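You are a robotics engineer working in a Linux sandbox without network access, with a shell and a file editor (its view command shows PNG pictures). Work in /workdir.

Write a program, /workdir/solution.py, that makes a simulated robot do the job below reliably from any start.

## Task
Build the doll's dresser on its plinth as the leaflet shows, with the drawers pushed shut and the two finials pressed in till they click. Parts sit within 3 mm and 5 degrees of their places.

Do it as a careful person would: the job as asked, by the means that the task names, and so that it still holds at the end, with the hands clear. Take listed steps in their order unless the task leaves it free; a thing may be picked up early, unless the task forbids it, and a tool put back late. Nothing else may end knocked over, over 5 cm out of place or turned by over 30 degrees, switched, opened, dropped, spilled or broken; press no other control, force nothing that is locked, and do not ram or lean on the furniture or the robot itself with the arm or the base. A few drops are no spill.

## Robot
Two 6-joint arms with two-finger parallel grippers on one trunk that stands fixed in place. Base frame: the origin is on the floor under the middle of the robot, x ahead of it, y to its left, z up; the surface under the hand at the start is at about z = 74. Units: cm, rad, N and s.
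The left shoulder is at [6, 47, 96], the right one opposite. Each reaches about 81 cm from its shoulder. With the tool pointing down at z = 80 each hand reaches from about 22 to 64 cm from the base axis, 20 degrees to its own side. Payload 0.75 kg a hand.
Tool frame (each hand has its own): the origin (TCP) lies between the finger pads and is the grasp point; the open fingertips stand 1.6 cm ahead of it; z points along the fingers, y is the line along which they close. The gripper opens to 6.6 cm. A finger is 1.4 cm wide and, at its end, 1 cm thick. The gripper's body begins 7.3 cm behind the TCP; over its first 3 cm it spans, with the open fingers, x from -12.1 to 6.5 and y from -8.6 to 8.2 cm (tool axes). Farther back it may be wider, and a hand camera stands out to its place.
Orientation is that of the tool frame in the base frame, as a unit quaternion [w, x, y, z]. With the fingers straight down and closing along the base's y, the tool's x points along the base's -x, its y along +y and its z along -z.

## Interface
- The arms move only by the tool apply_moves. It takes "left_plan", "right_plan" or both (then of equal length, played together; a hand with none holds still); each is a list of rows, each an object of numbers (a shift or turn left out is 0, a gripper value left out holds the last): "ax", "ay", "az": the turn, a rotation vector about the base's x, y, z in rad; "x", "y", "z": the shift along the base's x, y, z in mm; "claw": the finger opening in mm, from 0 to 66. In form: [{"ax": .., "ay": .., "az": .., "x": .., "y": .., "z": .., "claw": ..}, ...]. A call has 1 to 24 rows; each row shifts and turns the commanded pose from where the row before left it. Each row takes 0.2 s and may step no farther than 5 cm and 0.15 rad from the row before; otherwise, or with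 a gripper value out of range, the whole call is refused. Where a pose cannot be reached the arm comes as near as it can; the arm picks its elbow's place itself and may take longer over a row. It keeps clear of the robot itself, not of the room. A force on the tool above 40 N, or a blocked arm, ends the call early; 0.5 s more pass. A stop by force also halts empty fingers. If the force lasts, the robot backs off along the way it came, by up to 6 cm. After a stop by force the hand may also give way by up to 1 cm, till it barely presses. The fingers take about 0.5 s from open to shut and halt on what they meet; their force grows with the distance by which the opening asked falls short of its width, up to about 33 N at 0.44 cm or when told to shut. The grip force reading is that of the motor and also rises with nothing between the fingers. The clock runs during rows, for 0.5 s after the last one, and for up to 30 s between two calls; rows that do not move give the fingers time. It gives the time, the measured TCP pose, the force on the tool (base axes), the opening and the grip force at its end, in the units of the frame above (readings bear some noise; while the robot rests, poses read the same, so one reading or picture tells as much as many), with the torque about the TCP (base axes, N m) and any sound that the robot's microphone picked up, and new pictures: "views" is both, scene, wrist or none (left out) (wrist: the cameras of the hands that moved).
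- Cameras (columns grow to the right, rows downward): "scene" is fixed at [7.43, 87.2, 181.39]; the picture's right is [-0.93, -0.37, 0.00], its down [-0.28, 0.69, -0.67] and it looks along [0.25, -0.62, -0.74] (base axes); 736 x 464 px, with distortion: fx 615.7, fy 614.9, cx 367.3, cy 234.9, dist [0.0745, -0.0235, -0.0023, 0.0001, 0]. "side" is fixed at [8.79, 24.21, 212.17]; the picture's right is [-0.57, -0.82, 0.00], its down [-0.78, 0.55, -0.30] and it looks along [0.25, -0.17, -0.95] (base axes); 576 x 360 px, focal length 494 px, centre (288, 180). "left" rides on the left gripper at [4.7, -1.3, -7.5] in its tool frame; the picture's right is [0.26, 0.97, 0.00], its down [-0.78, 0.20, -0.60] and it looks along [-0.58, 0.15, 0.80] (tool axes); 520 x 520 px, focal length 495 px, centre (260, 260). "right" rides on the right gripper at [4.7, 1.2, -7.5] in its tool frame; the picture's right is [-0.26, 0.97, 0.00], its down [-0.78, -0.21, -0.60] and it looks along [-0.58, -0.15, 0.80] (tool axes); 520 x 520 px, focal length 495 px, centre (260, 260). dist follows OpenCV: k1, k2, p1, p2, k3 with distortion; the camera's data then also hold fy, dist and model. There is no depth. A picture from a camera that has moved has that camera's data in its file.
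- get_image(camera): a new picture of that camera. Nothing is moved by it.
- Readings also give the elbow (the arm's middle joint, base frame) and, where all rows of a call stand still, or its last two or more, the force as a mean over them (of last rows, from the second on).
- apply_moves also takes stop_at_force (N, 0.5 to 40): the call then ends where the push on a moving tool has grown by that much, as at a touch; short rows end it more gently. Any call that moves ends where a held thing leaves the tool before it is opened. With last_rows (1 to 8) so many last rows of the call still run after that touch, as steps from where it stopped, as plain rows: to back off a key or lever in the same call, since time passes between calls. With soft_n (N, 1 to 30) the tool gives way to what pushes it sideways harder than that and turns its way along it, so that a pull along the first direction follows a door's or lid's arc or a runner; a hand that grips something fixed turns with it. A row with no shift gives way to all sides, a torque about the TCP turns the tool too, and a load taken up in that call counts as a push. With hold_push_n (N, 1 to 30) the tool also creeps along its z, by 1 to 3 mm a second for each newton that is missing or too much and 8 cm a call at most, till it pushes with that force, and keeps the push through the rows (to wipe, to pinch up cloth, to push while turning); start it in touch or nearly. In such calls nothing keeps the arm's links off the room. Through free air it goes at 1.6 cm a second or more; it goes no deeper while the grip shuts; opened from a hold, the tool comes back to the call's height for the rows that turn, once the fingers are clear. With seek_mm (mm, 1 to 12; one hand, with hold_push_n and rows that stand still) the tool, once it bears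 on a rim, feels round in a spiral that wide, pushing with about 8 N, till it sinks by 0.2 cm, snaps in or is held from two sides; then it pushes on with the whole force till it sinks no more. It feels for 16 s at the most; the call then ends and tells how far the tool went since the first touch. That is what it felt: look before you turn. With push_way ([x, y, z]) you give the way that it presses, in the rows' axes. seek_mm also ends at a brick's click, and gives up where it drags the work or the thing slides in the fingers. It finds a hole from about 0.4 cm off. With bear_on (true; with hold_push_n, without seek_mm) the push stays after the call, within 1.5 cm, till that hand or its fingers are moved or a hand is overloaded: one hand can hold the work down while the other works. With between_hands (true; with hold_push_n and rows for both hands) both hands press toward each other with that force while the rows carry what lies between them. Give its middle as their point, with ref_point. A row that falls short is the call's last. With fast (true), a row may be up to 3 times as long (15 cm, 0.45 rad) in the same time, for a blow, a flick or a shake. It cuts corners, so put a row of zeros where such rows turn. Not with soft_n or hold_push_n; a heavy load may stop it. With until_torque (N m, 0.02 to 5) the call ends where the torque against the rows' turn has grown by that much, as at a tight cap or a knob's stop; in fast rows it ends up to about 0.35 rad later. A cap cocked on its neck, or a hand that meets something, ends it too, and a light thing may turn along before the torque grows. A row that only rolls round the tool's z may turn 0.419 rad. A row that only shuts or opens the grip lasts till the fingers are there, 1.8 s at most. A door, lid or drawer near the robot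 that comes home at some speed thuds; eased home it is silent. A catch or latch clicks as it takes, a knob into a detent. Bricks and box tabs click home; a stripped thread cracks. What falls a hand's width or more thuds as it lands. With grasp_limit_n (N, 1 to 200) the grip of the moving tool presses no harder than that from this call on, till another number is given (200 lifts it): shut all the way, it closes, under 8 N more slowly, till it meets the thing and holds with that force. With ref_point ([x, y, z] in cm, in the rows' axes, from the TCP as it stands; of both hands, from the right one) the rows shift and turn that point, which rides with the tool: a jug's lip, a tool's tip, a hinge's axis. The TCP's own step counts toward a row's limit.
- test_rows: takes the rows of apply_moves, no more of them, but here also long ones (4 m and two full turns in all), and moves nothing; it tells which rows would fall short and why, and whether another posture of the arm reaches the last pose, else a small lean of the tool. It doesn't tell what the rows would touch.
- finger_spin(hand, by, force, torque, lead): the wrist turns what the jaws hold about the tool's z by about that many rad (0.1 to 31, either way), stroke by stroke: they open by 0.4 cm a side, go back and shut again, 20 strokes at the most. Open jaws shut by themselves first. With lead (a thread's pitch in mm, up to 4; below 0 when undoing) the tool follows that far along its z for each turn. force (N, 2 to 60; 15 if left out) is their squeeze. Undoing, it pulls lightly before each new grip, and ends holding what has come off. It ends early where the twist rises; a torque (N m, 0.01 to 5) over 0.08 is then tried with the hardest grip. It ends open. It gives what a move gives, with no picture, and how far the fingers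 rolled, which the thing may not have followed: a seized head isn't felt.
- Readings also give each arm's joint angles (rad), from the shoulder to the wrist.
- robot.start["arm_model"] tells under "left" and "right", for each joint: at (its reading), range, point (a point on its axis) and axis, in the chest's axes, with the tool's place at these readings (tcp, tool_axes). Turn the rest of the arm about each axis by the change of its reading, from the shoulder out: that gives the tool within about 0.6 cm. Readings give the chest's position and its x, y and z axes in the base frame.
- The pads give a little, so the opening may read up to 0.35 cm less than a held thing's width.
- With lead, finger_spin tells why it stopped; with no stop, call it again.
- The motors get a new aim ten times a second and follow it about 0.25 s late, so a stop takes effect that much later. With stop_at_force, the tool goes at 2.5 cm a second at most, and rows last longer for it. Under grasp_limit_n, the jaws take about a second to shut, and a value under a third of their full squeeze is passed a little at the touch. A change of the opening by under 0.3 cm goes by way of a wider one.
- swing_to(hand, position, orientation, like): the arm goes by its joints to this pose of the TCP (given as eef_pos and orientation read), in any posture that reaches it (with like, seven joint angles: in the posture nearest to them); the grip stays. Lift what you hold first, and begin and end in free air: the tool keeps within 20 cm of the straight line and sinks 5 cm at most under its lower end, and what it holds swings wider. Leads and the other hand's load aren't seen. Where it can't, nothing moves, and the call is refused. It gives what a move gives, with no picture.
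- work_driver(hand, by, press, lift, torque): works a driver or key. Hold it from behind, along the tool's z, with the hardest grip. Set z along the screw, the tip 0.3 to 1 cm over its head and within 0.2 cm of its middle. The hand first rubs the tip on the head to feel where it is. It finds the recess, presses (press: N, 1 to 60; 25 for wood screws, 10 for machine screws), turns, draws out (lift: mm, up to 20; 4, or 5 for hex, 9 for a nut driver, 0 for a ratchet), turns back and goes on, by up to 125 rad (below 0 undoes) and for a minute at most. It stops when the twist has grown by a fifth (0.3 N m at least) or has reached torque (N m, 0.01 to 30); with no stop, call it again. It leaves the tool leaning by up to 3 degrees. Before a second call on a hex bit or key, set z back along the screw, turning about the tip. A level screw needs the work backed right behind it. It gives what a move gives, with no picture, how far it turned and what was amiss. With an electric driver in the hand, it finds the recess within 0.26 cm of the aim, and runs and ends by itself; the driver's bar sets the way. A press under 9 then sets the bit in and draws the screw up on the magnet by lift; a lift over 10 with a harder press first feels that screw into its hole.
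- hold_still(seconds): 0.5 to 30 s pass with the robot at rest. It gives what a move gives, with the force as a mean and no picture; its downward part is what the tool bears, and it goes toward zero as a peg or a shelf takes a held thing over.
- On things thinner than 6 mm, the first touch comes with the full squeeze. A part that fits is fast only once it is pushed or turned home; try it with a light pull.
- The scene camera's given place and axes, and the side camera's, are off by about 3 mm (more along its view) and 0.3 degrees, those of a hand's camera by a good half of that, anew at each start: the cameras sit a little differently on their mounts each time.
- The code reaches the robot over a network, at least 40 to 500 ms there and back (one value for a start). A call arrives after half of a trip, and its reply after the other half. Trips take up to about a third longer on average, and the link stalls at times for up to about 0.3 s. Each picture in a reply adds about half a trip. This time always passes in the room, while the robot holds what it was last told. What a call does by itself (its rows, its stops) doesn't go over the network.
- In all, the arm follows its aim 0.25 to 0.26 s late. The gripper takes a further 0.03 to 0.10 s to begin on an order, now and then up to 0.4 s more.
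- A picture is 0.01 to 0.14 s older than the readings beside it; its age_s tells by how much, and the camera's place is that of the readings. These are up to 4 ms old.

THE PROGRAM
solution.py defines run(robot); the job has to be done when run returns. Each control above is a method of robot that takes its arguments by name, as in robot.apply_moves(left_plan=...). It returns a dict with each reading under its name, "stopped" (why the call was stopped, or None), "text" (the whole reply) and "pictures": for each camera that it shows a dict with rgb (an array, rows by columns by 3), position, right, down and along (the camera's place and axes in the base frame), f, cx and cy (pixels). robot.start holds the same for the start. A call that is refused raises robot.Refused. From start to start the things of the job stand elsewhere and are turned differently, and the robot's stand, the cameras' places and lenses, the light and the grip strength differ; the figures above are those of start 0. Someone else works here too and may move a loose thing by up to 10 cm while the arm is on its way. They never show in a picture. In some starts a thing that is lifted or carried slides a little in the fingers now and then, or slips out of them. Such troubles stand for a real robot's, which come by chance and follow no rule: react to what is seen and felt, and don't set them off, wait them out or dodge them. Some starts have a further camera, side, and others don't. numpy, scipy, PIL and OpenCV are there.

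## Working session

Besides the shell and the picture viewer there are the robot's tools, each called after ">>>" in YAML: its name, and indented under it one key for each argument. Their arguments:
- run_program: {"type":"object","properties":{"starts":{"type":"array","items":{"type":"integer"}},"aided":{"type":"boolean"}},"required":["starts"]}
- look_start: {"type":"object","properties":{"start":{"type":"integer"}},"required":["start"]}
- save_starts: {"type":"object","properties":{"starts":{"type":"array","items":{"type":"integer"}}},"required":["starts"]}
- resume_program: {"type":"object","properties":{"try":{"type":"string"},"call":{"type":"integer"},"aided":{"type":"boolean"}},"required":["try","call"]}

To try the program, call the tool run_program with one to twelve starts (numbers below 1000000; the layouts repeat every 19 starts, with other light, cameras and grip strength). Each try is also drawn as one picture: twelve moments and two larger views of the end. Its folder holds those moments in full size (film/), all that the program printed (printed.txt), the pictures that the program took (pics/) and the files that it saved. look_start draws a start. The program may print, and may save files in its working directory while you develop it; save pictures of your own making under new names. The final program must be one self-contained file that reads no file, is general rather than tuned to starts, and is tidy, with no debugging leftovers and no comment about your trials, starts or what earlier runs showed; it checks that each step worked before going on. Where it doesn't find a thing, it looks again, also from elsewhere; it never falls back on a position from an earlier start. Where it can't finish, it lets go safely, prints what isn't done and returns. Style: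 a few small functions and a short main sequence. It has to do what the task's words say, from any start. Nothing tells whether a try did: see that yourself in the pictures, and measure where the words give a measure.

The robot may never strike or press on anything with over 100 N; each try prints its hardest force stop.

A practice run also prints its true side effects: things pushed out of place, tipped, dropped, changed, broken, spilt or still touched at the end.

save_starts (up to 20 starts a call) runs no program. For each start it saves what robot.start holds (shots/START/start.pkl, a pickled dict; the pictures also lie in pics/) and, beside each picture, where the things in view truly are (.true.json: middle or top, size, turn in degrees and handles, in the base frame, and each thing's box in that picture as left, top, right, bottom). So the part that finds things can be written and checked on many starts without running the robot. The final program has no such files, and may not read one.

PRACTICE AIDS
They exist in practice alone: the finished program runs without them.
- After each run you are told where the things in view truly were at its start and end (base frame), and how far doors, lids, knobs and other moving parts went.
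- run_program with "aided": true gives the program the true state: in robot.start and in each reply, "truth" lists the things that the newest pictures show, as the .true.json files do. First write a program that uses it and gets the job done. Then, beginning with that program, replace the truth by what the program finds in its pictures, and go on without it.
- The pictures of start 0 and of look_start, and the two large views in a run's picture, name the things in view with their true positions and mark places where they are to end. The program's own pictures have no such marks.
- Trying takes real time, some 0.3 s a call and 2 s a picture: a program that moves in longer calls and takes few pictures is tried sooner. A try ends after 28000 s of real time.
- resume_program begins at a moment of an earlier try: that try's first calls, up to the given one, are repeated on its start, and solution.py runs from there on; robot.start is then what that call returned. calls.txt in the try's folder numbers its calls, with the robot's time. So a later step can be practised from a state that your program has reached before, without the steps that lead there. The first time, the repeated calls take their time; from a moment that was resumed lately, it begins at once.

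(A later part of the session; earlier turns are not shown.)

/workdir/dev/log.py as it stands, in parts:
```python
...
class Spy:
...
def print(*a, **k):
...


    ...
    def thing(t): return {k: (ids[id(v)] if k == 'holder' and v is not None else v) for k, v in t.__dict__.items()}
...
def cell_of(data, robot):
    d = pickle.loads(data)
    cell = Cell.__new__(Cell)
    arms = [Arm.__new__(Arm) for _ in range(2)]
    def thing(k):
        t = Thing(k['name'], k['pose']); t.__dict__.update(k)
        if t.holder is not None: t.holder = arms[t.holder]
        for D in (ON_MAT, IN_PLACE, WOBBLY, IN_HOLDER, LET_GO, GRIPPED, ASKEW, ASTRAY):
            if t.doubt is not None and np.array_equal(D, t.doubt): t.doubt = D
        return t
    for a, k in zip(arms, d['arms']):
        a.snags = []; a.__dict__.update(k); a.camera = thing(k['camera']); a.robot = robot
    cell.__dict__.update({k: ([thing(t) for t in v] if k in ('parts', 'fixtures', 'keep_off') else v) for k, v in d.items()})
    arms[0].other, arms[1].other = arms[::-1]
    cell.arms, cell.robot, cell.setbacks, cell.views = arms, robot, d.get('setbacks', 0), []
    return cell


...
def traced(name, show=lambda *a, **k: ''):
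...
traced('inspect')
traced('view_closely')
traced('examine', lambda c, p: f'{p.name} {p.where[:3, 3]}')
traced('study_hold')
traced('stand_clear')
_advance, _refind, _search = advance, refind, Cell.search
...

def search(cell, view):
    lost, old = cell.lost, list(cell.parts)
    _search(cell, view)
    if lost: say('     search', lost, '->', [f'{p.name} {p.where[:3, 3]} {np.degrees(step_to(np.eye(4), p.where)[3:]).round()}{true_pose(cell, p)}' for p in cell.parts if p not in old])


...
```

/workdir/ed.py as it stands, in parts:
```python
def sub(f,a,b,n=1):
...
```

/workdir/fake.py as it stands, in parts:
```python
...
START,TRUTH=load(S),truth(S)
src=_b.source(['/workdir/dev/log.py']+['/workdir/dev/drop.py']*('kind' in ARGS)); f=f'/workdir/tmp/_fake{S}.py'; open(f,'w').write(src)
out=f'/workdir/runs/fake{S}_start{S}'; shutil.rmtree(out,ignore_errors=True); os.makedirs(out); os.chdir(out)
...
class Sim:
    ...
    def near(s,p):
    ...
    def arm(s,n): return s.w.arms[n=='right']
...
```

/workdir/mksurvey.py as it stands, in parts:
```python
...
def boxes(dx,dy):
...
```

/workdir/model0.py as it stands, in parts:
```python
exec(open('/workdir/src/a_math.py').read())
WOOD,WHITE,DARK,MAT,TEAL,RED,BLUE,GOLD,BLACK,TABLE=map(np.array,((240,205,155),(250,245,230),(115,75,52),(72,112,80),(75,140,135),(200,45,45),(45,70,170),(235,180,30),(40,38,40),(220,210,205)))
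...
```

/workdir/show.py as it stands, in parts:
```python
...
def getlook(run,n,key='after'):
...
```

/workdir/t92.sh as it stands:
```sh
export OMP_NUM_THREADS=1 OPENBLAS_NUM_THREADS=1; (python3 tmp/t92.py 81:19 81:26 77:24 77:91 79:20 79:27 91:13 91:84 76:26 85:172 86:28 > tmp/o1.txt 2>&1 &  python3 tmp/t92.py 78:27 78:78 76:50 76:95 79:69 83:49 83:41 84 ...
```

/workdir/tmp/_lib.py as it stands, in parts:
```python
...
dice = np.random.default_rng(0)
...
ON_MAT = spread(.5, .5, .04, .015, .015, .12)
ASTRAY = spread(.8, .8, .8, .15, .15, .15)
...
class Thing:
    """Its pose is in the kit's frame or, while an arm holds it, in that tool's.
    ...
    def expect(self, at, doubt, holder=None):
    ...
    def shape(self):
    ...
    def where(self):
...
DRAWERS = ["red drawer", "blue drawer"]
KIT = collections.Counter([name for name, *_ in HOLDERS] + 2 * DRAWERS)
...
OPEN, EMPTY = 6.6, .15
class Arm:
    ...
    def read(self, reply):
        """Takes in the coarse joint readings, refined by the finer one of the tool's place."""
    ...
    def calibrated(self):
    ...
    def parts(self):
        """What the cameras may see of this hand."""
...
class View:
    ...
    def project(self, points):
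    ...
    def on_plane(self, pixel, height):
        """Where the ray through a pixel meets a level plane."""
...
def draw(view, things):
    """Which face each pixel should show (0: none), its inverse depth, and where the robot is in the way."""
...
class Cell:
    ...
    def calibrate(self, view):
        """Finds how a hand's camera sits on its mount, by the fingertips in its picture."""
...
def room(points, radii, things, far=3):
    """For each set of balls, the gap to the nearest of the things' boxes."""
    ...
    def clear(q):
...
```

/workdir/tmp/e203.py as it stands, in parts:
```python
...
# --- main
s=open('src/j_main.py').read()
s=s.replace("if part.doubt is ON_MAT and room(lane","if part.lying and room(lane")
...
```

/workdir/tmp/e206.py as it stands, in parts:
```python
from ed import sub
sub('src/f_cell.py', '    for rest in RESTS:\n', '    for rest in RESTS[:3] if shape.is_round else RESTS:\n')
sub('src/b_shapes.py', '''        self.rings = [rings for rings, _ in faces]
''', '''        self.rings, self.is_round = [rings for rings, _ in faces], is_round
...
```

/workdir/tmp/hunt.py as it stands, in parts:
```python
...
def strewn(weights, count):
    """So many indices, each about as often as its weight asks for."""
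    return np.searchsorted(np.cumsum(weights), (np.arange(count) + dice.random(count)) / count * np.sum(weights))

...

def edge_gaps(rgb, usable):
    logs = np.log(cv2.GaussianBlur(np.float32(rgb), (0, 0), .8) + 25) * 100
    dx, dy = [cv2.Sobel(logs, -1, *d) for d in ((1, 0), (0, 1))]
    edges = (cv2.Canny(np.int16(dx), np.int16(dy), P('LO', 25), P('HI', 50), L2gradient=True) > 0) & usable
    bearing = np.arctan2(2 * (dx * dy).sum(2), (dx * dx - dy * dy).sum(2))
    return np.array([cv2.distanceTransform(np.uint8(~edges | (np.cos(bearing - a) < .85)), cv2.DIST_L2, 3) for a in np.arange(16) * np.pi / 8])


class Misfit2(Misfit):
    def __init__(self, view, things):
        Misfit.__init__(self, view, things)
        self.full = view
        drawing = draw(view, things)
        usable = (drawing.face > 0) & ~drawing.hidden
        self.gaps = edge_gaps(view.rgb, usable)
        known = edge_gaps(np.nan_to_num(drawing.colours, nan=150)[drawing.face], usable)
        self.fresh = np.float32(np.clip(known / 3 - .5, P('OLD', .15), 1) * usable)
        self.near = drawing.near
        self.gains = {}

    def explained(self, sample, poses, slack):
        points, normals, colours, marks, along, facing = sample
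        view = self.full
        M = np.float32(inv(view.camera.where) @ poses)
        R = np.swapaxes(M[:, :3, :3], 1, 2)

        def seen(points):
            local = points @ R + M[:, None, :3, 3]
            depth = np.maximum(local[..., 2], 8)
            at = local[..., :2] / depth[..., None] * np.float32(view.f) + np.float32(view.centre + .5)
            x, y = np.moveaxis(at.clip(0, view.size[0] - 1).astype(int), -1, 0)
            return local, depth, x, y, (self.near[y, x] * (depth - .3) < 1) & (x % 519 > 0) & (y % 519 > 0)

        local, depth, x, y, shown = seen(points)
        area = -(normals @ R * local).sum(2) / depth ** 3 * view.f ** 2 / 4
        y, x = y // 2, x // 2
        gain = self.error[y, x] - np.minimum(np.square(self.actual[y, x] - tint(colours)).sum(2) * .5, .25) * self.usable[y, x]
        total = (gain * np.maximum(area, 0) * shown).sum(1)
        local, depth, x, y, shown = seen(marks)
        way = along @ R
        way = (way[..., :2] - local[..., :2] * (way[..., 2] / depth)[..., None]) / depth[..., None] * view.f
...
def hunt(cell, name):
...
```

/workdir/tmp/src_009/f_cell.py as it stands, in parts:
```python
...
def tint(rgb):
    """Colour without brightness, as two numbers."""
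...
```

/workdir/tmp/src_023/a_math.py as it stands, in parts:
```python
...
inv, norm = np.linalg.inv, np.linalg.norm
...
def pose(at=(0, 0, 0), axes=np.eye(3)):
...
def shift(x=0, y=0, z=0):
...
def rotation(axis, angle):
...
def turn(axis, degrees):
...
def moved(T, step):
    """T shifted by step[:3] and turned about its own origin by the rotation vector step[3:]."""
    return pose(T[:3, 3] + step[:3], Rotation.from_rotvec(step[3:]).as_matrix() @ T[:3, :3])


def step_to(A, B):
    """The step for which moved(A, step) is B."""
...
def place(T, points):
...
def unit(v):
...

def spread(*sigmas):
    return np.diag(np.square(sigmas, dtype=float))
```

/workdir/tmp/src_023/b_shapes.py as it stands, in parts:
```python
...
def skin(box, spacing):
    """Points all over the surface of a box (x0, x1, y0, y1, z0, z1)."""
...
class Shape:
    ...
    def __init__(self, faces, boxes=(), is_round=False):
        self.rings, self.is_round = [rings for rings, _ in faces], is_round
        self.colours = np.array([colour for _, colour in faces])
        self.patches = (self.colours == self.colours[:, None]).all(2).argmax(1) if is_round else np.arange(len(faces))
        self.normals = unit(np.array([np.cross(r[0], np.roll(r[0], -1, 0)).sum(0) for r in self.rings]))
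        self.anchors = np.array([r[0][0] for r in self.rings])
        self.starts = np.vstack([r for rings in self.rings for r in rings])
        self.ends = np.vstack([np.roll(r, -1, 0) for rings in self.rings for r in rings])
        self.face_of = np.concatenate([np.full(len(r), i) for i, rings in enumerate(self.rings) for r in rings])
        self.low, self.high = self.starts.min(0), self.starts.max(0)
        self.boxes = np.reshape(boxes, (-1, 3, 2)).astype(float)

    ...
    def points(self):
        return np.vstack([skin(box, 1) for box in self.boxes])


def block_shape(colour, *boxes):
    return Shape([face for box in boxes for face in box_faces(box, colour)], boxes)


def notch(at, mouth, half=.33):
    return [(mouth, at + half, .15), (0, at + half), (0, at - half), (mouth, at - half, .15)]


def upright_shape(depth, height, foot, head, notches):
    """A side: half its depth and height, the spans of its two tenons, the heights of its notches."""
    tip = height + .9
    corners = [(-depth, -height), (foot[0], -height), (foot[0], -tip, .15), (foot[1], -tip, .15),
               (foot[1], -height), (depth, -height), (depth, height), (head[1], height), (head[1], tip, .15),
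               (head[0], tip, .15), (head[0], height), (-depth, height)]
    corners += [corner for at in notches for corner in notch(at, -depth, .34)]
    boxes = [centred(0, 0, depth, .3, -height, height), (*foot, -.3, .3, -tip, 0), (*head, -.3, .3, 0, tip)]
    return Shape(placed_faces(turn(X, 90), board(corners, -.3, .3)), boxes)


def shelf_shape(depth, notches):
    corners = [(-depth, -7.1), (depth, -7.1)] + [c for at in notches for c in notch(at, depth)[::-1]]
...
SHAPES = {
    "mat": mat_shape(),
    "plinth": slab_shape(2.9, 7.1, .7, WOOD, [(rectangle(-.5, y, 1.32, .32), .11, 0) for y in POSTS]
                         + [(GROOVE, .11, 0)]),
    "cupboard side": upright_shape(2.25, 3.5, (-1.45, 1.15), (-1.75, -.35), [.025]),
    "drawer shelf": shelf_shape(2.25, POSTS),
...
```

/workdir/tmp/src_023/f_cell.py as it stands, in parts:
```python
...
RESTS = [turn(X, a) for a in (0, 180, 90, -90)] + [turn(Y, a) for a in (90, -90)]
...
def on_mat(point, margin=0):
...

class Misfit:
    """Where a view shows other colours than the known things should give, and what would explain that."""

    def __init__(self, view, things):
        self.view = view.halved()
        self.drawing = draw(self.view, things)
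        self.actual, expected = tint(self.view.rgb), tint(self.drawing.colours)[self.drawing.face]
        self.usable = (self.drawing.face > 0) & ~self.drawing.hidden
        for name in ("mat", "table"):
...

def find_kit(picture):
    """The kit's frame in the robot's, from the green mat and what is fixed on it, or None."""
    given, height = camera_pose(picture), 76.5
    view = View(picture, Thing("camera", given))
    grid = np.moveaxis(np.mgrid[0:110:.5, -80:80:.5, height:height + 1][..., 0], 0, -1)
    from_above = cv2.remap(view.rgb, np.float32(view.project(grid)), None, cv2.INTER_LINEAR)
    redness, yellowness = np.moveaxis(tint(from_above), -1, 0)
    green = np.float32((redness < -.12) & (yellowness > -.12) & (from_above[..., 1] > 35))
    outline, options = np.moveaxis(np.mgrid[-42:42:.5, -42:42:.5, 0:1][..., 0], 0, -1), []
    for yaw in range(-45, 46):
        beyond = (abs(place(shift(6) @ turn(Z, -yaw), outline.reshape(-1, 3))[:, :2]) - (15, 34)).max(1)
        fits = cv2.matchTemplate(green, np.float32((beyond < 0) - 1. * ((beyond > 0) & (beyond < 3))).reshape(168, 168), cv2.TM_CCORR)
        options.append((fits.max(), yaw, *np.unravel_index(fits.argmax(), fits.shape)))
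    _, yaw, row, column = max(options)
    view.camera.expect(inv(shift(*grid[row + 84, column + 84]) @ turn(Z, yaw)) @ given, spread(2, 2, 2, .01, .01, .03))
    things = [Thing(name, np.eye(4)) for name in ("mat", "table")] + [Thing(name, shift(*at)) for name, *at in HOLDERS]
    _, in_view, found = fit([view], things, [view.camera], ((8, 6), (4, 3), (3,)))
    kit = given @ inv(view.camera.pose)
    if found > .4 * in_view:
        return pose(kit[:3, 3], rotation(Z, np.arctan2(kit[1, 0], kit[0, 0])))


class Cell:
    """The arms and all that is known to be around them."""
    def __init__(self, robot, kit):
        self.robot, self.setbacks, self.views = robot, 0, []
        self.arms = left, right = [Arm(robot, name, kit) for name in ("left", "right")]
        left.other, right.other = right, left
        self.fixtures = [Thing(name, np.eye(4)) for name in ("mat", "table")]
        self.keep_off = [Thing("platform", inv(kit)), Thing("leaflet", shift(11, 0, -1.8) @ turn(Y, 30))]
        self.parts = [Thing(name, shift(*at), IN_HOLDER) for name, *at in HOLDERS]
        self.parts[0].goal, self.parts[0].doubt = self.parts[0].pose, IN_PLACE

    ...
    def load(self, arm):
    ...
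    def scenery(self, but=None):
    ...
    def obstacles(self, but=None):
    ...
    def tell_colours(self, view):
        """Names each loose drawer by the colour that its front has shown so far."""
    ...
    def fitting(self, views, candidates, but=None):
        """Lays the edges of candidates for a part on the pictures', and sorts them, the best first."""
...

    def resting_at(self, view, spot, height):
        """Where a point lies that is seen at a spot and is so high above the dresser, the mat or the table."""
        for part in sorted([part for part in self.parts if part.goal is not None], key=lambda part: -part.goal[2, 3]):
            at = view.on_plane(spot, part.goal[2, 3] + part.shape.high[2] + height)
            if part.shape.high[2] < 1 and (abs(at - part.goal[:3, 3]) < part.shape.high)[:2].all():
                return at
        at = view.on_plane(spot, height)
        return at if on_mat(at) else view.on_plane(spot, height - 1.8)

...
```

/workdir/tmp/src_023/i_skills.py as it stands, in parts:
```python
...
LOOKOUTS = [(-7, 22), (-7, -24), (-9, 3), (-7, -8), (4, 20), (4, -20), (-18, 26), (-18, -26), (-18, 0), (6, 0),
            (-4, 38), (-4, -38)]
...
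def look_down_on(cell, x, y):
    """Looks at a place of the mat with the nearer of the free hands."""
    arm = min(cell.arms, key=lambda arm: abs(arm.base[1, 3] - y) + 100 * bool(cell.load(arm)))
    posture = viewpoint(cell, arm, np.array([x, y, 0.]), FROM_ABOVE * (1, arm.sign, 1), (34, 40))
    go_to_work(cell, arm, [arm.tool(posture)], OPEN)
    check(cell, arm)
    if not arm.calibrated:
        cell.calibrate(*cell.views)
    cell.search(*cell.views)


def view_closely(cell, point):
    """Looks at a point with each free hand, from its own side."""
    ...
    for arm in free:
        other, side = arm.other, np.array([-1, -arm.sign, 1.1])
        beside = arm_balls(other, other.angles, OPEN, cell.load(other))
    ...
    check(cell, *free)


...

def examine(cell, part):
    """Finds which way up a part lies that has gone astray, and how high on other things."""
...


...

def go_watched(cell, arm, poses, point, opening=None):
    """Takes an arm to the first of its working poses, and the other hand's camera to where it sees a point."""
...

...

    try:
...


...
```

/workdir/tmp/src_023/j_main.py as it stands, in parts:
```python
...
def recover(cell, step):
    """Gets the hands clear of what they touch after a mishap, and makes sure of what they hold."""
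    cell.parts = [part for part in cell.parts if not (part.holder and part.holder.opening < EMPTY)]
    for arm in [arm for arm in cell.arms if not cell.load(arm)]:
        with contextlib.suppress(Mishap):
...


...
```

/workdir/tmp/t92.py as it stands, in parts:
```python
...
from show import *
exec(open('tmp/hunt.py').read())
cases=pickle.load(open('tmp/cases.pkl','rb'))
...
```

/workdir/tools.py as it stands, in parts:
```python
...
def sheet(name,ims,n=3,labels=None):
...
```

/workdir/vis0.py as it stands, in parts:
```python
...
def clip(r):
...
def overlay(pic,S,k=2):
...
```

```bash
cd /workdir && python3 - <<'EOF'
s=open('tmp/hunt.py').read()
s=s.replace("""    return np.searchsorted(np.cumsum(weights), (np.arange(count) + dice.random(count)) / count * np.sum(weights))""","""    sums = np.cumsum(weights, dtype=float)
    return np.searchsorted(sums, (np.arange(count) + dice.random(count)) / count * sums[-1])""")
open('tmp/hunt.py','w').write(s)
EOF
bash t92.sh
```

```text
OK  76:26 drawer shelf [ -0.5 -17.1   0.9] -88.0 14 7s | rough 4647:0.1 | 378/385 gain 4688 gap 0.07 off 0.05 tilt 14 yaw -88
OK  77:24 rack side [-12.6  24.8   4.9] -90.0 0 8s | rough 907:0.1 481:9.4 440:0.2 | 100/119 gain 962 gap -0.01 off 0.06 tilt 1 yaw -90
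OK  77:91 rack side [ -1.3 -10.2   4.9] -89.0 0 6s | rough 2403:0.0 | 191/229 gain 2375 gap -0.02 off 0.03 tilt 0 yaw -89
--  79:20 drawer shelf [ -7.5 -13.5   1.4] -79.0 32 9s | rough 3326:0.1 2684:0.3 2662:0.4 | 225/248 gain 3386 gap 0.01 off 0.08 tilt 149 yaw -80
--  79:27 drawer shelf [ -7.5 -13.5   1.4] -79.0 32 9s | rough 3126:0.2 2741:0.6 2686:0.2 | 228/249 gain 3372 gap 0.02 off 0.08 tilt 149 yaw -80
OK  81:19 cupboard side [-16.3  19.8   4.4] -89.0 39 9s | rough 1460:0.1 1336:0.1 1089:0.1 | 117/121 gain 1429 gap -0.32 off 0.02 tilt 39 yaw -90
OK  81:26 cupboard side [-16.3  19.8   4.4] -89.0 39 11s | rough 1551:0.1 1328:0.4 1110:0.2 | 109/114 gain 1467 gap -0.33 off 0.02 tilt 39 yaw -90
OK  85:172 plate shelf [-19.7 -14.2   0.7] -91.0 22 10s | rough 2351:0.1 2093:0.4 1944:0.5 | 231/238 gain 2246 gap -0.05 off 0.05 tilt 25 yaw -91
--  86:28 rack side [-1.3  0.   9.7] 172.0 90 11s | rough 871:7.1 832:9.6 825:8.3 | 45/123 gain 698 gap 1.88 off 8.17 tilt 65 yaw -150
OK  91:13 cupboard side [-12.6   9.    4.4] -88.0 0 7s | rough 2144:0.1 | 147/173 gain 2136 gap 0.01 off 0.07 tilt 0 yaw -88
OK  91:84 cupboard side [-6.8 19.5  2.2] -85.0 90 7s | rough 2750:0.1 | 170/192 gain 2724 gap 0.02 off 0.08 tilt 90 yaw -242
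OK  76:50 blue drawer [-6.3 -3.1  2.5] -91.0 49 9s | rough 3849:0.1 2888:0.3 2359:0.2 | 219/228 gain 3142 gap -0.18 off 0.05 tilt 48 yaw -90
--  76:95 blue drawer [-5.3 -3.2  2. ] -90.0 23 9s | rough 4435:0.1 3403:0.3 2971:1.1 | 181/200 gain 4196 gap -0.39 off 0.07 tilt 157 yaw -90
--  78:27 rack side [ 0.6 -1.4  9.7] -1.0 90 8s | rough 682:8.9 662:8.9 494:8.6 | 59/181 gain 313 gap 3.00 off 8.44 tilt 54 yaw -93
OK  78:78 rack side [ 0.8 -1.1  9.7] -1.0 90 9s | rough 1720:0.1 1214:0.3 764:0.5 | 179/247 gain 1710 gap -0.04 off 0.07 tilt 90 yaw -90
OK  78:115 cornice [-11.4 -16.    1.1] -88.0 5 9s | rough 3530:0.1 2980:0.5 2960:0.3 | 538/540 gain 3477 gap -0.03 off 0.07 tilt 5 yaw -268
OK  79:69 blue drawer [-6.2 -3.2  2.2] -89.0 40 10s | rough 4123:0.1 3528:1.4 2417:0.9 | 179/195 gain 3222 gap -0.47 off 0.02 tilt 40 yaw -89
--  83:41 drawer shelf [-3.8 22.9  3.4] -90.0 0 11s | rough 2941:0.1 2354:0.5 2247:0.7 | 313/369 gain 2861 gap 0.08 off 0.03 tilt 180 yaw -90
--  83:49 cupboard side [3.3 1.6 1.8] -164.0 111 12s | rough 1004:5.5 273:12.5 261:12.4 | 84/101 gain 1158 gap -0.06 off 5.52 tilt 90 yaw -128
--  83:49 cupboard side [-1.4 -1.3  1.7] -82.0 90 11s | rough 327:13.0 252:14.1 251:13.4 | 47/171 gain 101 gap 1.36 off 13.85 tilt 70 yaw -101
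OK  84:12 cupboard side [-16.3  11.8   4.6] -90.0 9 6s | rough 2486:0.1 | 182/203 gain 2567 gap -0.32 off 0.05 tilt 9 yaw -90
OK  84:41 cupboard side [-15.8  10.9   1.3] 90.0 103 6s | rough 2889:0.0 | 264/266 gain 2827 gap -0.01 off 0.04 tilt 103 yaw -100
OK  94:50 finial [ -3.7 -26.6   0.7] -85.0 90 7s | rough 74:0.2 64:0.2 | 55/60 gain 58 gap 0.17 off 0.15 tilt 90 yaw -171
```

```bash
cd /workdir && cat ed.py && grep -n "halved\|resting_poses\|on_mat\|ASTRAY\|\.overlaps\|RESTS" src/*.py dev/*.py fake.py | grep -v "^src/f_cell" && cat > tmp/e207.py <<'EOF'
from ed import sub
import re
sub('src/a_math.py', '''def spread(*sigmas):
    return np.diag(np.square(sigmas, dtype=float))
''', '''def spread(*sigmas):
    return np.diag(np.square(sigmas, dtype=float))


def lots(weights, count):
    """So many random indices, each about as often as its weight asks for."""
    sums = np.cumsum(weights, dtype=float)
    return np.searchsorted(sums, (np.arange(count) + dice.random(count)) / count * sums[-1])
''')
sub('src/a_math.py', '''    return pose(T[:3, 3] + step[:3], Rotation.from_rotvec(step[3:]).as_matrix() @ T[:3, :3])''',
 '''    return pose(T[..., :3, 3] + step[..., :3], Rotation.from_rotvec(step[..., 3:]).as_matrix() @ T[..., :3, :3])''')
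sub('src/b_shapes.py', '''        self.normals = unit(np.array([np.cross(r[0], np.roll(r[0], -1, 0)).sum(0) for r in self.rings]))
''', '''        self.areas = np.array([np.cross(r[0], np.roll(r[0], -1, 0)).sum(0) / 2 for r in self.rings])
        self.normals = unit(self.areas)
''')
sub('src/b_shapes.py', '''        return np.vstack([skin(box, 1) for box in self.boxes])
''', '''        return np.vstack([skin(box, 1) for box in self.boxes])

    @property
    def flips(self):
        """No turn, and the half turns that leave the outer measures as they are."""
        middle = shift(*(self.low + self.high) / 2)
        return middle @ np.array([np.eye(4), *[turn(axis, 180) for axis in (X, Y, Z)]]) @ inv(middle)

    def on_faces(self, count):
        """Random points on the faces, the normal of each times the area that it stands for, and its colour."""
        sizes = norm(self.areas, axis=1)
        faces = lots(sizes, count)
        points = np.array([dice.uniform(self.rings[i][0].min(0), self.rings[i][0].max(0)) for i in faces])
        solid = (abs(points[:, None] - self.boxes.mean(2)) < np.ptp(self.boxes, axis=2) / 2 + .2).all(2).any(1)
        return points[solid], self.normals[faces[solid]] * sizes.sum() / count, self.colours[faces[solid]]

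    def on_edges(self, count):
        """Random points on the edges, the normal of each one's face, and the stretch of edge that it stands for."""
        sides = (self.ends - self.starts) * (not self.is_round)
        edges = lots(norm(sides, axis=1), count)
        points = self.starts[edges] + dice.random((count, 1)) * sides[edges]
        return points, self.normals[self.face_of[edges]], unit(sides[edges]) * norm(sides, axis=1).sum() / count
''')
s=open('src/f_cell.py').read()
a=s.index('class Misfit:'); b=s.index('def find_kit(')
s=s[:a]+'''def edge_gaps(rgb, usable):
    """For 16 bearings, how far each pixel is from an edge of the picture that has this bearing."""
    logs = 100 * np.log(cv2.GaussianBlur(np.float32(rgb), (0, 0), .8) + 25)
    dx, dy = cv2.Sobel(logs, -1, 1, 0), cv2.Sobel(logs, -1, 0, 1)
    edges = (cv2.Canny(np.int16(dx), np.int16(dy), 25, 50, L2gradient=True) > 0) & usable
    doubled = np.arctan2(2 * (dx * dy).sum(2), (dx * dx - dy * dy).sum(2))
    return np.array([cv2.distanceTransform(np.uint8(~edges | (np.cos(doubled - k * np.pi / 8) < .85)), cv2.DIST_L2, 3)
                     for k in range(16)])


class Misfit:
    """The colours and edges in a view that the known things do not explain."""

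    def __init__(self, view, things):
        drawing = draw(view, things)
        self.view, self.near, self.usable = view, drawing.near, (drawing.face > 0) & ~drawing.hidden
        self.actual, expected = tint(cv2.blur(view.rgb, (2, 2))), tint(drawing.colours)[drawing.face]
        for name in ("mat", "table"):
            ground = self.usable & np.array([thing.name == name for thing in things])[drawing.owners[drawing.face]]
            if ground.sum() > 8000:
                expected[ground] += np.median((self.actual - expected)[ground], axis=0).clip(-.25, .25)
        self.error = np.where(self.usable, np.minimum(np.square(self.actual - expected).sum(2), .25), 0)
        self.gaps = edge_gaps(view.rgb, self.usable)
        self.news = np.clip(edge_gaps(np.nan_to_num(drawing.colours, nan=150)[drawing.face], self.usable) / 3 - .5, .15, 1)

    def sight(self, local):
        """The rows and columns of points before the camera, and whether no known thing hides them."""
        at = self.view.pixels(np.maximum(local, np.float32((-np.inf, -np.inf, 1)))) + .5
        x, y = np.moveaxis(at.clip(0, self.view.size - 1).astype(int), -1, 0)
        inside = (at > 0).all(-1) & (at < self.view.size).all(-1) & (local[..., 2] > 5)
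        return y, x, inside & self.usable[y, x] & (self.near[y, x] * (local[..., 2] - .3) < 1)

    def suspicion(self, points):
        """How likely it is that these points belong to an unknown thing."""
        y, x, shown = self.sight(place(inv(self.view.camera.where), points))
        edges = cv2.blur(np.float32(((self.gaps == 0) & (self.news == 1)).any(0)), (15, 15))
        return .002 + shown * np.square(4 * cv2.blur(self.error, (9, 9)) + 2 * edges)[y, x]

    def explained(self, on_faces, on_edges, poses, slack):
        """How much a part would explain in each of the poses; its edges may lie off by slack pixels."""
        M, f = inv(self.view.camera.where) @ poses, self.view.f
        (points, areas, colours), (marks, normals, stretches), turns = on_faces, on_edges, pose(axes=M[:, :3, :3])
        local = place(M, points)
        y, x, shown = self.sight(local)
        pixels = np.maximum(-(place(turns, areas) * local).sum(2), 0) / np.maximum(local[..., 2], 1) ** 3 * f * f
        by_colour = self.error[y, x] - np.minimum(np.square(self.actual[y, x] - tint(colours)).sum(2) / 2, .25)
        total = (by_colour * pixels * shown).sum(1) / 4
        local, way = place(M, marks), place(turns, stretches)
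        y, x, shown = self.sight(local)
        depth = np.maximum(local[..., 2:], 1)
        way = (way[..., :2] - local[..., :2] * way[..., 2:] / depth) / depth * f
        bearing = np.round(np.arctan2(way[..., 0], -way[..., 1]) * 16 / np.pi).astype(int) % 16
        by_edge = np.maximum(1 - self.gaps[bearing, y, x] / slack, 0) * self.news[bearing, y, x] - .2
        return total + 1.5 * (by_edge * norm(way, axis=2) * shown * ((place(turns, normals) * local).sum(2) < 0)).sum(1)


class Hunt:
    """Seeks, among all the poses in which a part can have come to rest, those that best explain some views."""
    GRID = np.moveaxis(np.mgrid[-28:16:.5, -44:44:.5, -2.5:23:.5], 0, -1)

    def __init__(self, cell):
        self.misfits, points = [Misfit(view, cell.scenery()) for view in cell.views], self.GRID.reshape(-1, 3)
        self.free = room(points[:, None], 0, cell.obstacles(), 6).reshape(self.GRID.shape[:3])
        suspicion = np.prod([misfit.suspicion(points) for misfit in self.misfits], 0)
        self.spots = points[lots(suspicion * (self.free.ravel() > 0) * (6 - self.free.ravel()), 16000)]

    def merits(self, shape, poses, count=400, slack=4):
        """What each pose explains, less for sticking in known things and for hovering."""
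        on_faces, on_edges = shape.on_faces(count), shape.on_edges(count)
        cells = (place(poses, np.vstack([on_faces[0][::2], on_edges[0][::2]])) - self.GRID[0, 0, 0]) * 2 + .5
        gaps = self.free[tuple(np.moveaxis(cells.clip(0, np.subtract(self.free.shape, 1)).astype(int), -1, 0))]
        explained = sum(misfit.explained(on_faces, on_edges, poses, slack) for misfit in self.misfits)
        return np.maximum(explained, 0) * np.exp(-4 * np.maximum(-gaps, 0).mean(1) - .3 * np.maximum(gaps.min(1) - .3, 0))

    def best_poses(self, shape):
        """The three best of many random poses, after each has been bettered by ever smaller random steps."""
        count = len(self.spots)
        poses = turn(Z, dice.uniform(0, 360, count)) @ np.array(RESTS)[lots((3, 1, 1, 1, 1, 1), count)[dice.permutation(count)]]
        poses[::2, :3, :3] = Rotation.random(count // 2, random_state=dice).as_matrix()
        poses = pose(self.spots) @ poses @ pose(-.7 * dice.choice(shape.points, count))
        merits = self.merits(shape, poses, 60, 20)
        for kept, size in zip(np.geomspace(300, 20, 16).astype(int), np.geomspace(.8, .06, 16)):
            poses = poses[np.argsort(-merits)[:kept]]
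            steps = dice.normal(0, size, (26 * kept, 6)) * (1, 1, 1, .25, .25, .25) * (dice.random((26 * kept, 6)) < .6)
            tried = np.hstack([poses[:, None] @ shape.flips, moved(poses.repeat(26, 0), steps).reshape(kept, 26, 4, 4)])
            merits = self.merits(shape, tried.reshape(-1, 4, 4), int(80 / size ** .5), 3 + 15 * size).reshape(kept, -1)
            poses, merits = tried[np.arange(kept), merits.argmax(1)], merits.max(1)
        best = []
        for T in poses[np.argsort(-merits)]:
            if all(abs(step_to(T @ flip, other) * (1, 1, 1, 5, 5, 5)).max() > .7 for other in best for flip in shape.flips):
                best.append(T)
        return best[:3]


'''+s[b:]
a=s.index('    def resting_at('); 
s=s[:a]+'''    def candidate(self, name, T):
        """A part in about this pose; a drawer that is nearly upright on the mat is taken to be just so."""
        height, view = -SHAPES[name].low[2], self.views[0]
        if name in DRAWERS and T[2, 2] > .98 and abs(T[2, 3] - height) < .7 and on_mat(T[:3, 3]):
            at = view.on_plane(view.project(T[:3, 3]), height)
            return Thing(name, pose(at, rotation(Z, np.arctan2(T[1, 0], T[0, 0]))), ON_MAT)
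        return Thing(name, T, ASTRAY)

    def best_find(self):
        """The lost part, in the pose, that best explains the last pictures; None if none explains much."""
        hunt, candidates = Hunt(self), []
        for name in sorted(set(self.lost)):
            poses = [T @ flip for T in hunt.best_poses(SHAPES[name]) for flip in SHAPES[name].flips]
            candidates += [self.candidate(name, T) for T in poses if T[2, 2] > 0 or "shelf" not in name]
        for part in self.fitting(self.views, candidates):
            if part.seen and hunt.merits(part.shape, part.pose[None]) > part.edges_in_view * (.3 if part.shape.is_round else 2):
                return part

    def search(self):
        """Looks in the last pictures for the lost parts. What needs a closer look is noted as a clue."""
        while self.lost and (part := self.best_find()):
            if not part.clearly_seen or part.doubt is ASTRAY and len(self.views) < 2:
                self.clues.append(part.pose[:3, 3])
                return
            part.expect(part.pose, ON_MAT)
            self.parts.append(part)
            for view in self.views:
                self.tell_colours(view)

    def forget(self, parts):
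        self.parts = [part for part in self.parts if part not in parts]
        self.clues += [part.where[:3, 3] * (1, 1, .6) for part in parts]

    def seek(self, parts):
        """Takes parts for lost, and looks for them in the last pictures."""
        self.forget(parts)
        if parts:
            self.search()
'''
s=s.replace("self.robot, self.setbacks, self.views = robot, 0, []","self.robot, self.setbacks, self.views, self.clues = robot, 0, [], []")
open('src/f_cell.py','w').write(s)
sub('dev/log.py','cell.arms, cell.robot, cell.setbacks, cell.views = arms, robot, d.get(\'setbacks\', 0), []','cell.arms, cell.robot, cell.setbacks, cell.views, cell.clues = arms, robot, d.get(\'setbacks\', 0), [], d.get(\'clues\', [])')
EOF
PYTHONPATH=. python3 tmp/e207.py
cat > tmp/t94.py <<'EOF'
"""two-view cases through Cell.search"""
import sys,time,os; sys.path.insert(0,'/workdir')
from show import *
cases=pickle.load(open('tmp/cases.pkl','rb'))
sel=sys.argv[1:]
ims=[];lab=[]
for run,n,name,at,yaw,tilt,known in cases:
    if f'{run[-2:]}:{n}' not in sel: continue
    c,views=getlook(run,n)
    c.parts=[p for p in c.parts if not (p.lying and (p.name==name and (norm(p.where[:3,3]-at)<8 or p.name not in DRAWERS)))]
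    old=list(c.parts); KIT.clear(); KIT.update(p.name for p in c.parts); KIT[name]+=1
    t=time.time(); c.search(); new=[p for p in c.parts if p not in old]
    txt=''; ok=False
    for p in new:
        off=norm(p.pose[:3,3]-at); tl=np.degrees(np.arccos(p.pose[2,2])); ok=off<.3 and (abs(tl-tilt)<5 or 'shelf' in name and abs(180-tl-tilt)<5)
        txt+=f'| {p.edges_found:.0f}/{p.edges_in_view:.0f} off {off:.2f} tilt {tl:.0f} yaw {np.degrees(np.arctan2(p.pose[1,0],p.pose[0,0]))-90:.0f}'
    print('OK ' if ok else 'BAD' if new else '-- ',f'{run[-2:]}:{n}',name,at.round(1),yaw,tilt,f'{time.time()-t:.0f}s',txt,[f'clue {norm(k-at):.1f}' for k in c.clues],flush=True)
    for v in views: ims.append(overlay(v,c.scenery(),1)); lab.append(f'{run[-2:]}:{n}')
sheet('a',ims[:12],4,lab[:12])
EOF
sed -i 's/t92.py/t94.py/g' t92.sh; bash t92.sh
```

```text
def sub(f,a,b,n=1):
    f='/workdir/'+f; s=open(f).read(); assert s.count(a)>=1,(f,a); open(f,'w').write(s.replace(a,b) if n==0 else s.replace(a,b,n))
src/c_things.py:8:ASTRAY = spread(.8, .8, .8, .15, .15, .15)
src/c_things.py:31:        return self.doubt is ON_MAT or self.doubt is ASTRAY
src/e_vision.py:27:    def halved(self):
src/e_vision.py:233:    half, C = view.halved(), view.camera.where
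src/h_plan.py:121:    for spot, rest in itertools.product(spots, resting_poses(part.shape, 30)):
src/h_plan.py:123:        if on_mat(points, -.5) and room(points, 0, things[:2]) > .5 and room(points, 0, things[2:]) > 1.4:
src/i_skills.py:67:        for part in [part for part in cell.parts if part.doubt is ASTRAY and all(arm.calibrated for arm in cell.arms)]:
dev/log.py:66:        for D in (ON_MAT, IN_PLACE, WOBBLY, IN_HOLDER, LET_GO, GRIPPED, ASKEW, ASTRAY):
fake.py:39:        rests=list(resting_poses(p.shape,1)); R=max(rests,key=lambda R:np.trace(R[:3,:3].T@T[:3,:3]))
OK  76:26 drawer shelf [ -0.5 -17.1   0.9] -88.0 14 8s | 379/386 off 0.05 tilt 14 yaw -88 []
OK  77:24 rack side [-12.6  24.8   4.9] -90.0 0 9s | 101/118 off 0.06 tilt 1 yaw -90 []
OK  77:91 rack side [ -1.3 -10.2   4.9] -89.0 0 8s | 190/227 off 0.03 tilt 0 yaw -89 []
OK  79:20 drawer shelf [ -7.5 -13.5   1.4] -79.0 32 9s | 222/245 off 0.08 tilt 31 yaw -79 []
OK  79:27 drawer shelf [ -7.5 -13.5   1.4] -79.0 32 9s | 228/249 off 0.08 tilt 31 yaw -79 []
OK  81:19 cupboard side [-16.3  19.8   4.4] -89.0 39 10s | 118/120 off 0.02 tilt 39 yaw -90 []
OK  81:26 cupboard side [-16.3  19.8   4.4] -89.0 39 10s | 105/109 off 0.03 tilt 39 yaw -90 []
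BAD 85:172 plate shelf [-19.7 -14.2   0.7] -91.0 22 9s | 245/261 off 0.02 tilt 28 yaw -91 []
OK  86:28 rack side [-1.3  0.   9.7] 172.0 90 10s | 168/183 off 0.06 tilt 90 yaw -99 []
OK  91:13 cupboard side [-12.6   9.    4.4] -88.0 0 8s | 149/175 off 0.07 tilt 0 yaw -88 []
OK  91:84 cupboard side [-6.8 19.5  2.2] -85.0 90 8s | 169/190 off 0.08 tilt 90 yaw 85 []
OK  76:50 blue drawer [-6.3 -3.1  2.5] -91.0 49 11s | 218/225 off 0.05 tilt 48 yaw -90 []
BAD 76:95 blue drawer [-5.3 -3.2  2. ] -90.0 23 10s | 230/264 off 4.34 tilt 0 yaw -88 []
OK  78:27 rack side [ 0.6 -1.4  9.7] -1.0 90 10s | 112/128 off 0.06 tilt 90 yaw -88 []
OK  78:78 rack side [ 0.8 -1.1  9.7] -1.0 90 11s | 173/238 off 0.07 tilt 90 yaw -90 []
OK  78:115 cornice [-11.4 -16.    1.1] -88.0 5 9s | 547/548 off 0.07 tilt 5 yaw -88 []
OK  79:69 blue drawer [-6.2 -3.2  2.2] -89.0 40 12s | 177/194 off 0.02 tilt 39 yaw -89 []
OK  83:41 drawer shelf [-3.8 22.9  3.4] -90.0 0 8s | 314/370 off 0.03 tilt 0 yaw -90 []
--  83:49 cupboard side [3.3 1.6 1.8] -164.0 111 10s  []
--  83:49 cupboard side [-1.4 -1.3  1.7] -82.0 90 10s  []
OK  84:12 cupboard side [-16.3  11.8   4.6] -90.0 9 8s | 186/204 off 0.05 tilt 9 yaw -90 []
OK  84:41 cupboard side [-15.8  10.9   1.3] 90.0 103 7s | 262/265 off 0.04 tilt 103 yaw -100 []
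OK  94:50 finial [ -3.7 -26.6   0.7] -85.0 90 9s | 55/59 off 0.15 tilt 90 yaw -176 []
```

```bash
cd /workdir && cat > tmp/e208.py <<'EOF'
from ed import sub
s=open('src/i_skills.py').read()
a=s.index('def examine('); b=s.index('def go_watched(')
s=s[:a]+'''def follow_clues(cell):
    """Takes up to three close looks, each from other sides, at the places where lost parts may lie."""
    for bearing in (0, *dice.permutation((-35, 35))):
        if cell.lost and cell.clues:
            point = cell.clues.pop()
            cell.clues = [clue for clue in cell.clues if norm(clue - point) > 4]
            with contextlib.suppress(Mishap):
                view_closely(cell, point, bearing)
                cell.search()
            cell.clues = cell.clues or [point]
    cell.clues = []


def survey(cell):
    """Looks over the mat, place by place, till all parts are known and both cameras are calibrated."""
    for x, y in LOOKOUTS:
        if all(arm.calibrated for arm in cell.arms):
            follow_clues(cell)
            if not cell.lost:
                return
        look_down_on(cell, x, y)


'''+s[b:]
open('src/i_skills.py','w').write(s)
sub('src/i_skills.py','    cell.search(*cell.views)\n','    cell.search()\n')
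sub('src/i_skills.py','def view_closely(cell, point):','def view_closely(cell, point, bearing=0):')
sub('src/i_skills.py','arm.other, np.array([-1, -arm.sign, 1.1])','arm.other, place(turn(Z, bearing), (-1, -arm.sign, 1.1))')
sub('src/j_main.py','    cell.parts = [part for part in cell.parts if not (part.holder and part.holder.opening < EMPTY)]\n','    cell.forget([part for part in cell.held if part.holder.opening < EMPTY])\n')
sub('src/c_things.py','return self.doubt is ON_MAT or self.doubt is ASTRAY','return self.doubt is ON_MAT')
sub('dev/log.py',"traced('examine', lambda c, p: f'{p.name} {p.where[:3, 3]}')\n","")
sub('dev/log.py',"traced('view_closely')","traced('view_closely', lambda c, p, b=0: f'{np.round(p, 1)} {b}')")
sub('dev/log.py',"def search(cell, view):","def search(cell):")
sub('dev/log.py',"    _search(cell, view)\n","    _search(cell)\n")
sub('dev/log.py',"for p in cell.parts if p not in old])","for p in cell.parts if p not in old], 'clues', np.round(cell.clues, 1).tolist())")
EOF
PYTHONPATH=. python3 tmp/e208.py; grep -n "search\|examine" fake.py
cat > tmp/t95.py <<'EOF'
"""first looks: drawers"""
import sys,time,os; sys.path.insert(0,'/workdir')
from show import *
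NAMES={'red doll drawer':'red drawer','blue doll drawer':'blue drawer'}
for r in sys.argv[1:]:
    run=os.path.basename(r)
    for n in (1,2,3):
        d=pickle.load(open(f'{r}/look{n:03d}.pkl','rb')); c,views=getlook(run,n)
        if len(views)>1 or not c.lost: continue
        nxt=cell_of(pickle.load(open(f'{r}/look{n+1:03d}.pkl','rb'))['before'],None)
        if not views[0].camera.holder.calibrated: c.calibrate(views[0])
        old=list(c.parts); t=time.time(); c.search(); new=[p for p in c.parts if p not in old]
        kit = c.arms[0].kit[:3, 3]; o = np.array([54 + 5 * round((kit[0] - 54) / 5), 7.5 + 5 * round((kit[1] - 7.5) / 5), 76.5])
        tr=[t_ for t_ in d['truth'] if t_['name'] in NAMES]; txt=''
        for p in new:
            if not tr: continue
            t_=min(tr,key=lambda t_:norm(np.array(t_['centre'])-o-p.pose[:3,3])); off=norm(np.array(t_['centre'])-o-p.pose[:3,3])
            dy=(np.degrees(np.arctan2(p.pose[1,0],p.pose[0,0]))-90-t_['yaw']+180)%360-180
            txt+=f" | {'' if off<.4 and abs(dy)<4 else 'BAD '}{p.edges_found:.0f}/{p.edges_in_view:.0f} {off:.2f} {dy:.0f}{'' if NAMES[t_['name']]==p.name else ' colour'}"
        print(run,n,f'{time.time()-t:.0f}s new {len(new)} old {len(nxt.parts)-len(old)}',txt,np.round(c.clues,1).tolist() or '',flush=True)
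EOF
export OMP_NUM_THREADS=1 OPENBLAS_NUM_THREADS=1; ls -d runs/022_* runs/023_* | tr '\n' ' '; (timeout 560 python3 tmp/t95.py runs/022_* > tmp/o1.txt 2>&1 & timeout 560 python3 tmp/t95.py runs/023_* > tmp/o2.txt 2>&1; wait); cat tmp/o1.txt tmp/o2.txt
```

```text
runs/022_start57 runs/022_start58 runs/022_start59 runs/022_start60 runs/022_start61 runs/022_start62 runs/022_start63 runs/022_start64 runs/022_start66 runs/022_start72 runs/022_start73 runs/022_start75 runs/023_start76 runs/023_start77 runs/023_start78 runs/023_start79 runs/023_start80 runs/023_start81 runs/023_start83 runs/023_start84 runs/023_start85 runs/023_start86 runs/023_start91 runs/023_start94 022_start57 1 25s new 2 old 2  | 112/117 0.12 0 | 102/108 0.14 0 [[11.1, 6.9, 3.9]]
022_start57 2 6s new 0 old 2  [[-17.6, -30.9, 1.2]]
022_start58 1 10s new 0 old 2  [[-5.8, 21.1, 1.8]]
022_start58 2 11s new 1 old 2  | 143/146 0.06 0 [[-10.5, -5.0, 1.3]]
022_start59 1 19s new 1 old 2  | 111/115 0.24 0 [[-12.4, 8.6, 6.4]]
022_start59 2 5s new 0 old 2  [[-18.4, -30.0, 1.5]]
022_start60 1 9s new 0 old 1  [[-6.3, 27.2, 2.7]]
022_start60 2 9s new 0 old 2  [[-17.7, -31.0, 1.6]]
022_start60 3 4s new 1 old 1  | 113/116 0.07 0 
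022_start61 1 19s new 1 old 1  | 102/103 0.11 0 [[12.1, 10.8, 5.6]]
022_start61 2 21s new 1 old 2  | 127/129 0.17 0 [[-8.4, -30.7, 1.7]]
022_start61 3 4s new 1 old 1  | 102/107 0.06 -0 
022_start62 1 24s new 2 old 2  | 104/109 0.29 0 | 87/97 0.16 -1 
022_start62 2 5s new 0 old 1  [[-10.8, -5.3, 1.5]]
022_start62 3 5s new 0 old 1  [[-17.5, -6.7, 3.5]]
022_start63 1 18s new 1 old 1  | 140/141 0.34 0 [[9.5, 0.0, 2.7]]
022_start63 2 9s new 0 old 3  [[-17.6, -30.9, 1.5]]
022_start64 1 30s new 3 old 3  | 103/104 0.12 0 | 82/82 0.18 0 | 63/65 0.03 0 [[4.3, 17.3, 11.9]]
022_start64 2 4s new 1 old 1  | 114/118 0.06 0 
022_start66 1 19s new 1 old 1  | 112/119 0.21 0 [[11.5, 15.4, 4.8]]
022_start66 2 9s new 0 old 2  [[-17.3, -30.8, 1.3]]
022_start66 3 4s new 1 old 1  | 128/129 0.02 1 
022_start72 1 10s new 0 old 1  [[-11.4, 30.8, 2.0]]
022_start72 2 20s new 1 old 2  | 132/132 0.13 0 [[-16.3, -30.5, 1.5]]
022_start72 3 4s new 1 old 1  | 119/125 0.06 1 
022_start73 1 19s new 1 old 1  | 128/129 0.05 -0 
022_start73 2 23s new 2 old 2  | BAD 143/145 0.45 -0 | 80/85 0.38 -0 [[12.0, -18.2, 6.2]]
022_start73 3 5s new 1 old 1  | 130/131 0.02 1 
022_start75 1 18s new 1 old 1  | 92/101 0.35 0 [[-0.4, 0.8, 3.5]]
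022_start75 2 9s new 0 old 2  [[-18.6, -31.6, 1.8]]
022_start75 3 5s new 1 old 1  | 120/131 0.04 -0 
023_start76 1 9s new 0 old 2  [[-7.9, 21.4, 1.6]]
023_start76 2 5s new 0 old 2  [[-17.4, -30.8, 1.1]]
023_start77 1 25s new 2 old 2  | 105/109 0.25 0 | BAD 45/71 1.75 179 
023_start77 2 6s new 0 old 2  [[-17.7, -30.7, 1.7]]
023_start78 1 10s new 0 old 2  [[-9.5, 28.9, 1.9]]
023_start78 2 10s new 0 old 2  [[-18.3, -30.4, 1.9]]
023_start78 3 5s new 0 old 1  
023_start79 1 19s new 1 old 1  | 62/67 0.05 0 [[11.6, -0.4, 5.3]]
023_start79 2 9s new 0 old 2  [[-17.2, -30.5, 1.3]]
023_start79 3 5s new 1 old 1  | 95/96 0.06 0 
023_start80 1 19s new 1 old 1  | 101/108 0.30 0 
023_start80 2 20s new 1 old 2  | 128/128 0.30 0 [[-17.4, -30.7, 1.7]]
023_start80 3 5s new 1 old 1  | 105/110 0.08 -0 
023_start81 1 9s new 0 old 2  [[-5.9, 28.3, 1.4]]
023_start81 2 10s new 1 old 1  | 37/42 0.18 0 
023_start81 3 5s new 1 old 1  | 50/51 0.11 -0 
023_start83 1 29s new 3 old 3  | 97/101 0.20 0 | 78/80 0.14 -0 | 50/55 0.22 1 
023_start83 2 5s new 1 old 1  | 116/119 0.07 0 
023_start84 1 19s new 1 old 1  | 100/111 0.27 0 [[9.0, 3.3, 3.3]]
023_start84 2 19s new 1 old 3  | 143/144 0.08 -0 [[-8.5, -30.8, 1.6]]
023_start85 1 19s new 1 old 1  | 110/127 0.27 1 
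023_start85 2 10s new 0 old 2  [[-17.5, -30.8, 1.3]]
023_start85 3 5s new 1 old 1  | 117/125 0.08 0 
023_start86 1 19s new 1 old 1  | 108/111 0.05 0 
023_start86 2 9s new 0 old 2  [[-17.2, -31.2, 2.1]]
023_start86 3 5s new 0 old 1  [[-14.6, 7.5, 1.6]]
023_start91 1 19s new 1 old 1  | 100/102 0.11 -0 [[9.4, 4.8, 2.5]]
023_start91 2 18s new 1 old 2  | 129/129 0.06 0 [[-16.5, -30.6, 1.5]]
023_start91 3 5s new 1 old 1  | 119/122 0.04 0 
023_start94 1 18s new 1 old 1  | 98/101 0.30 0 
023_start94 2 9s new 0 old 2  [[-18.4, -31.1, 1.6]]
023_start94 3 4s new 1 old 1  | 129/136 0.06 0 
```

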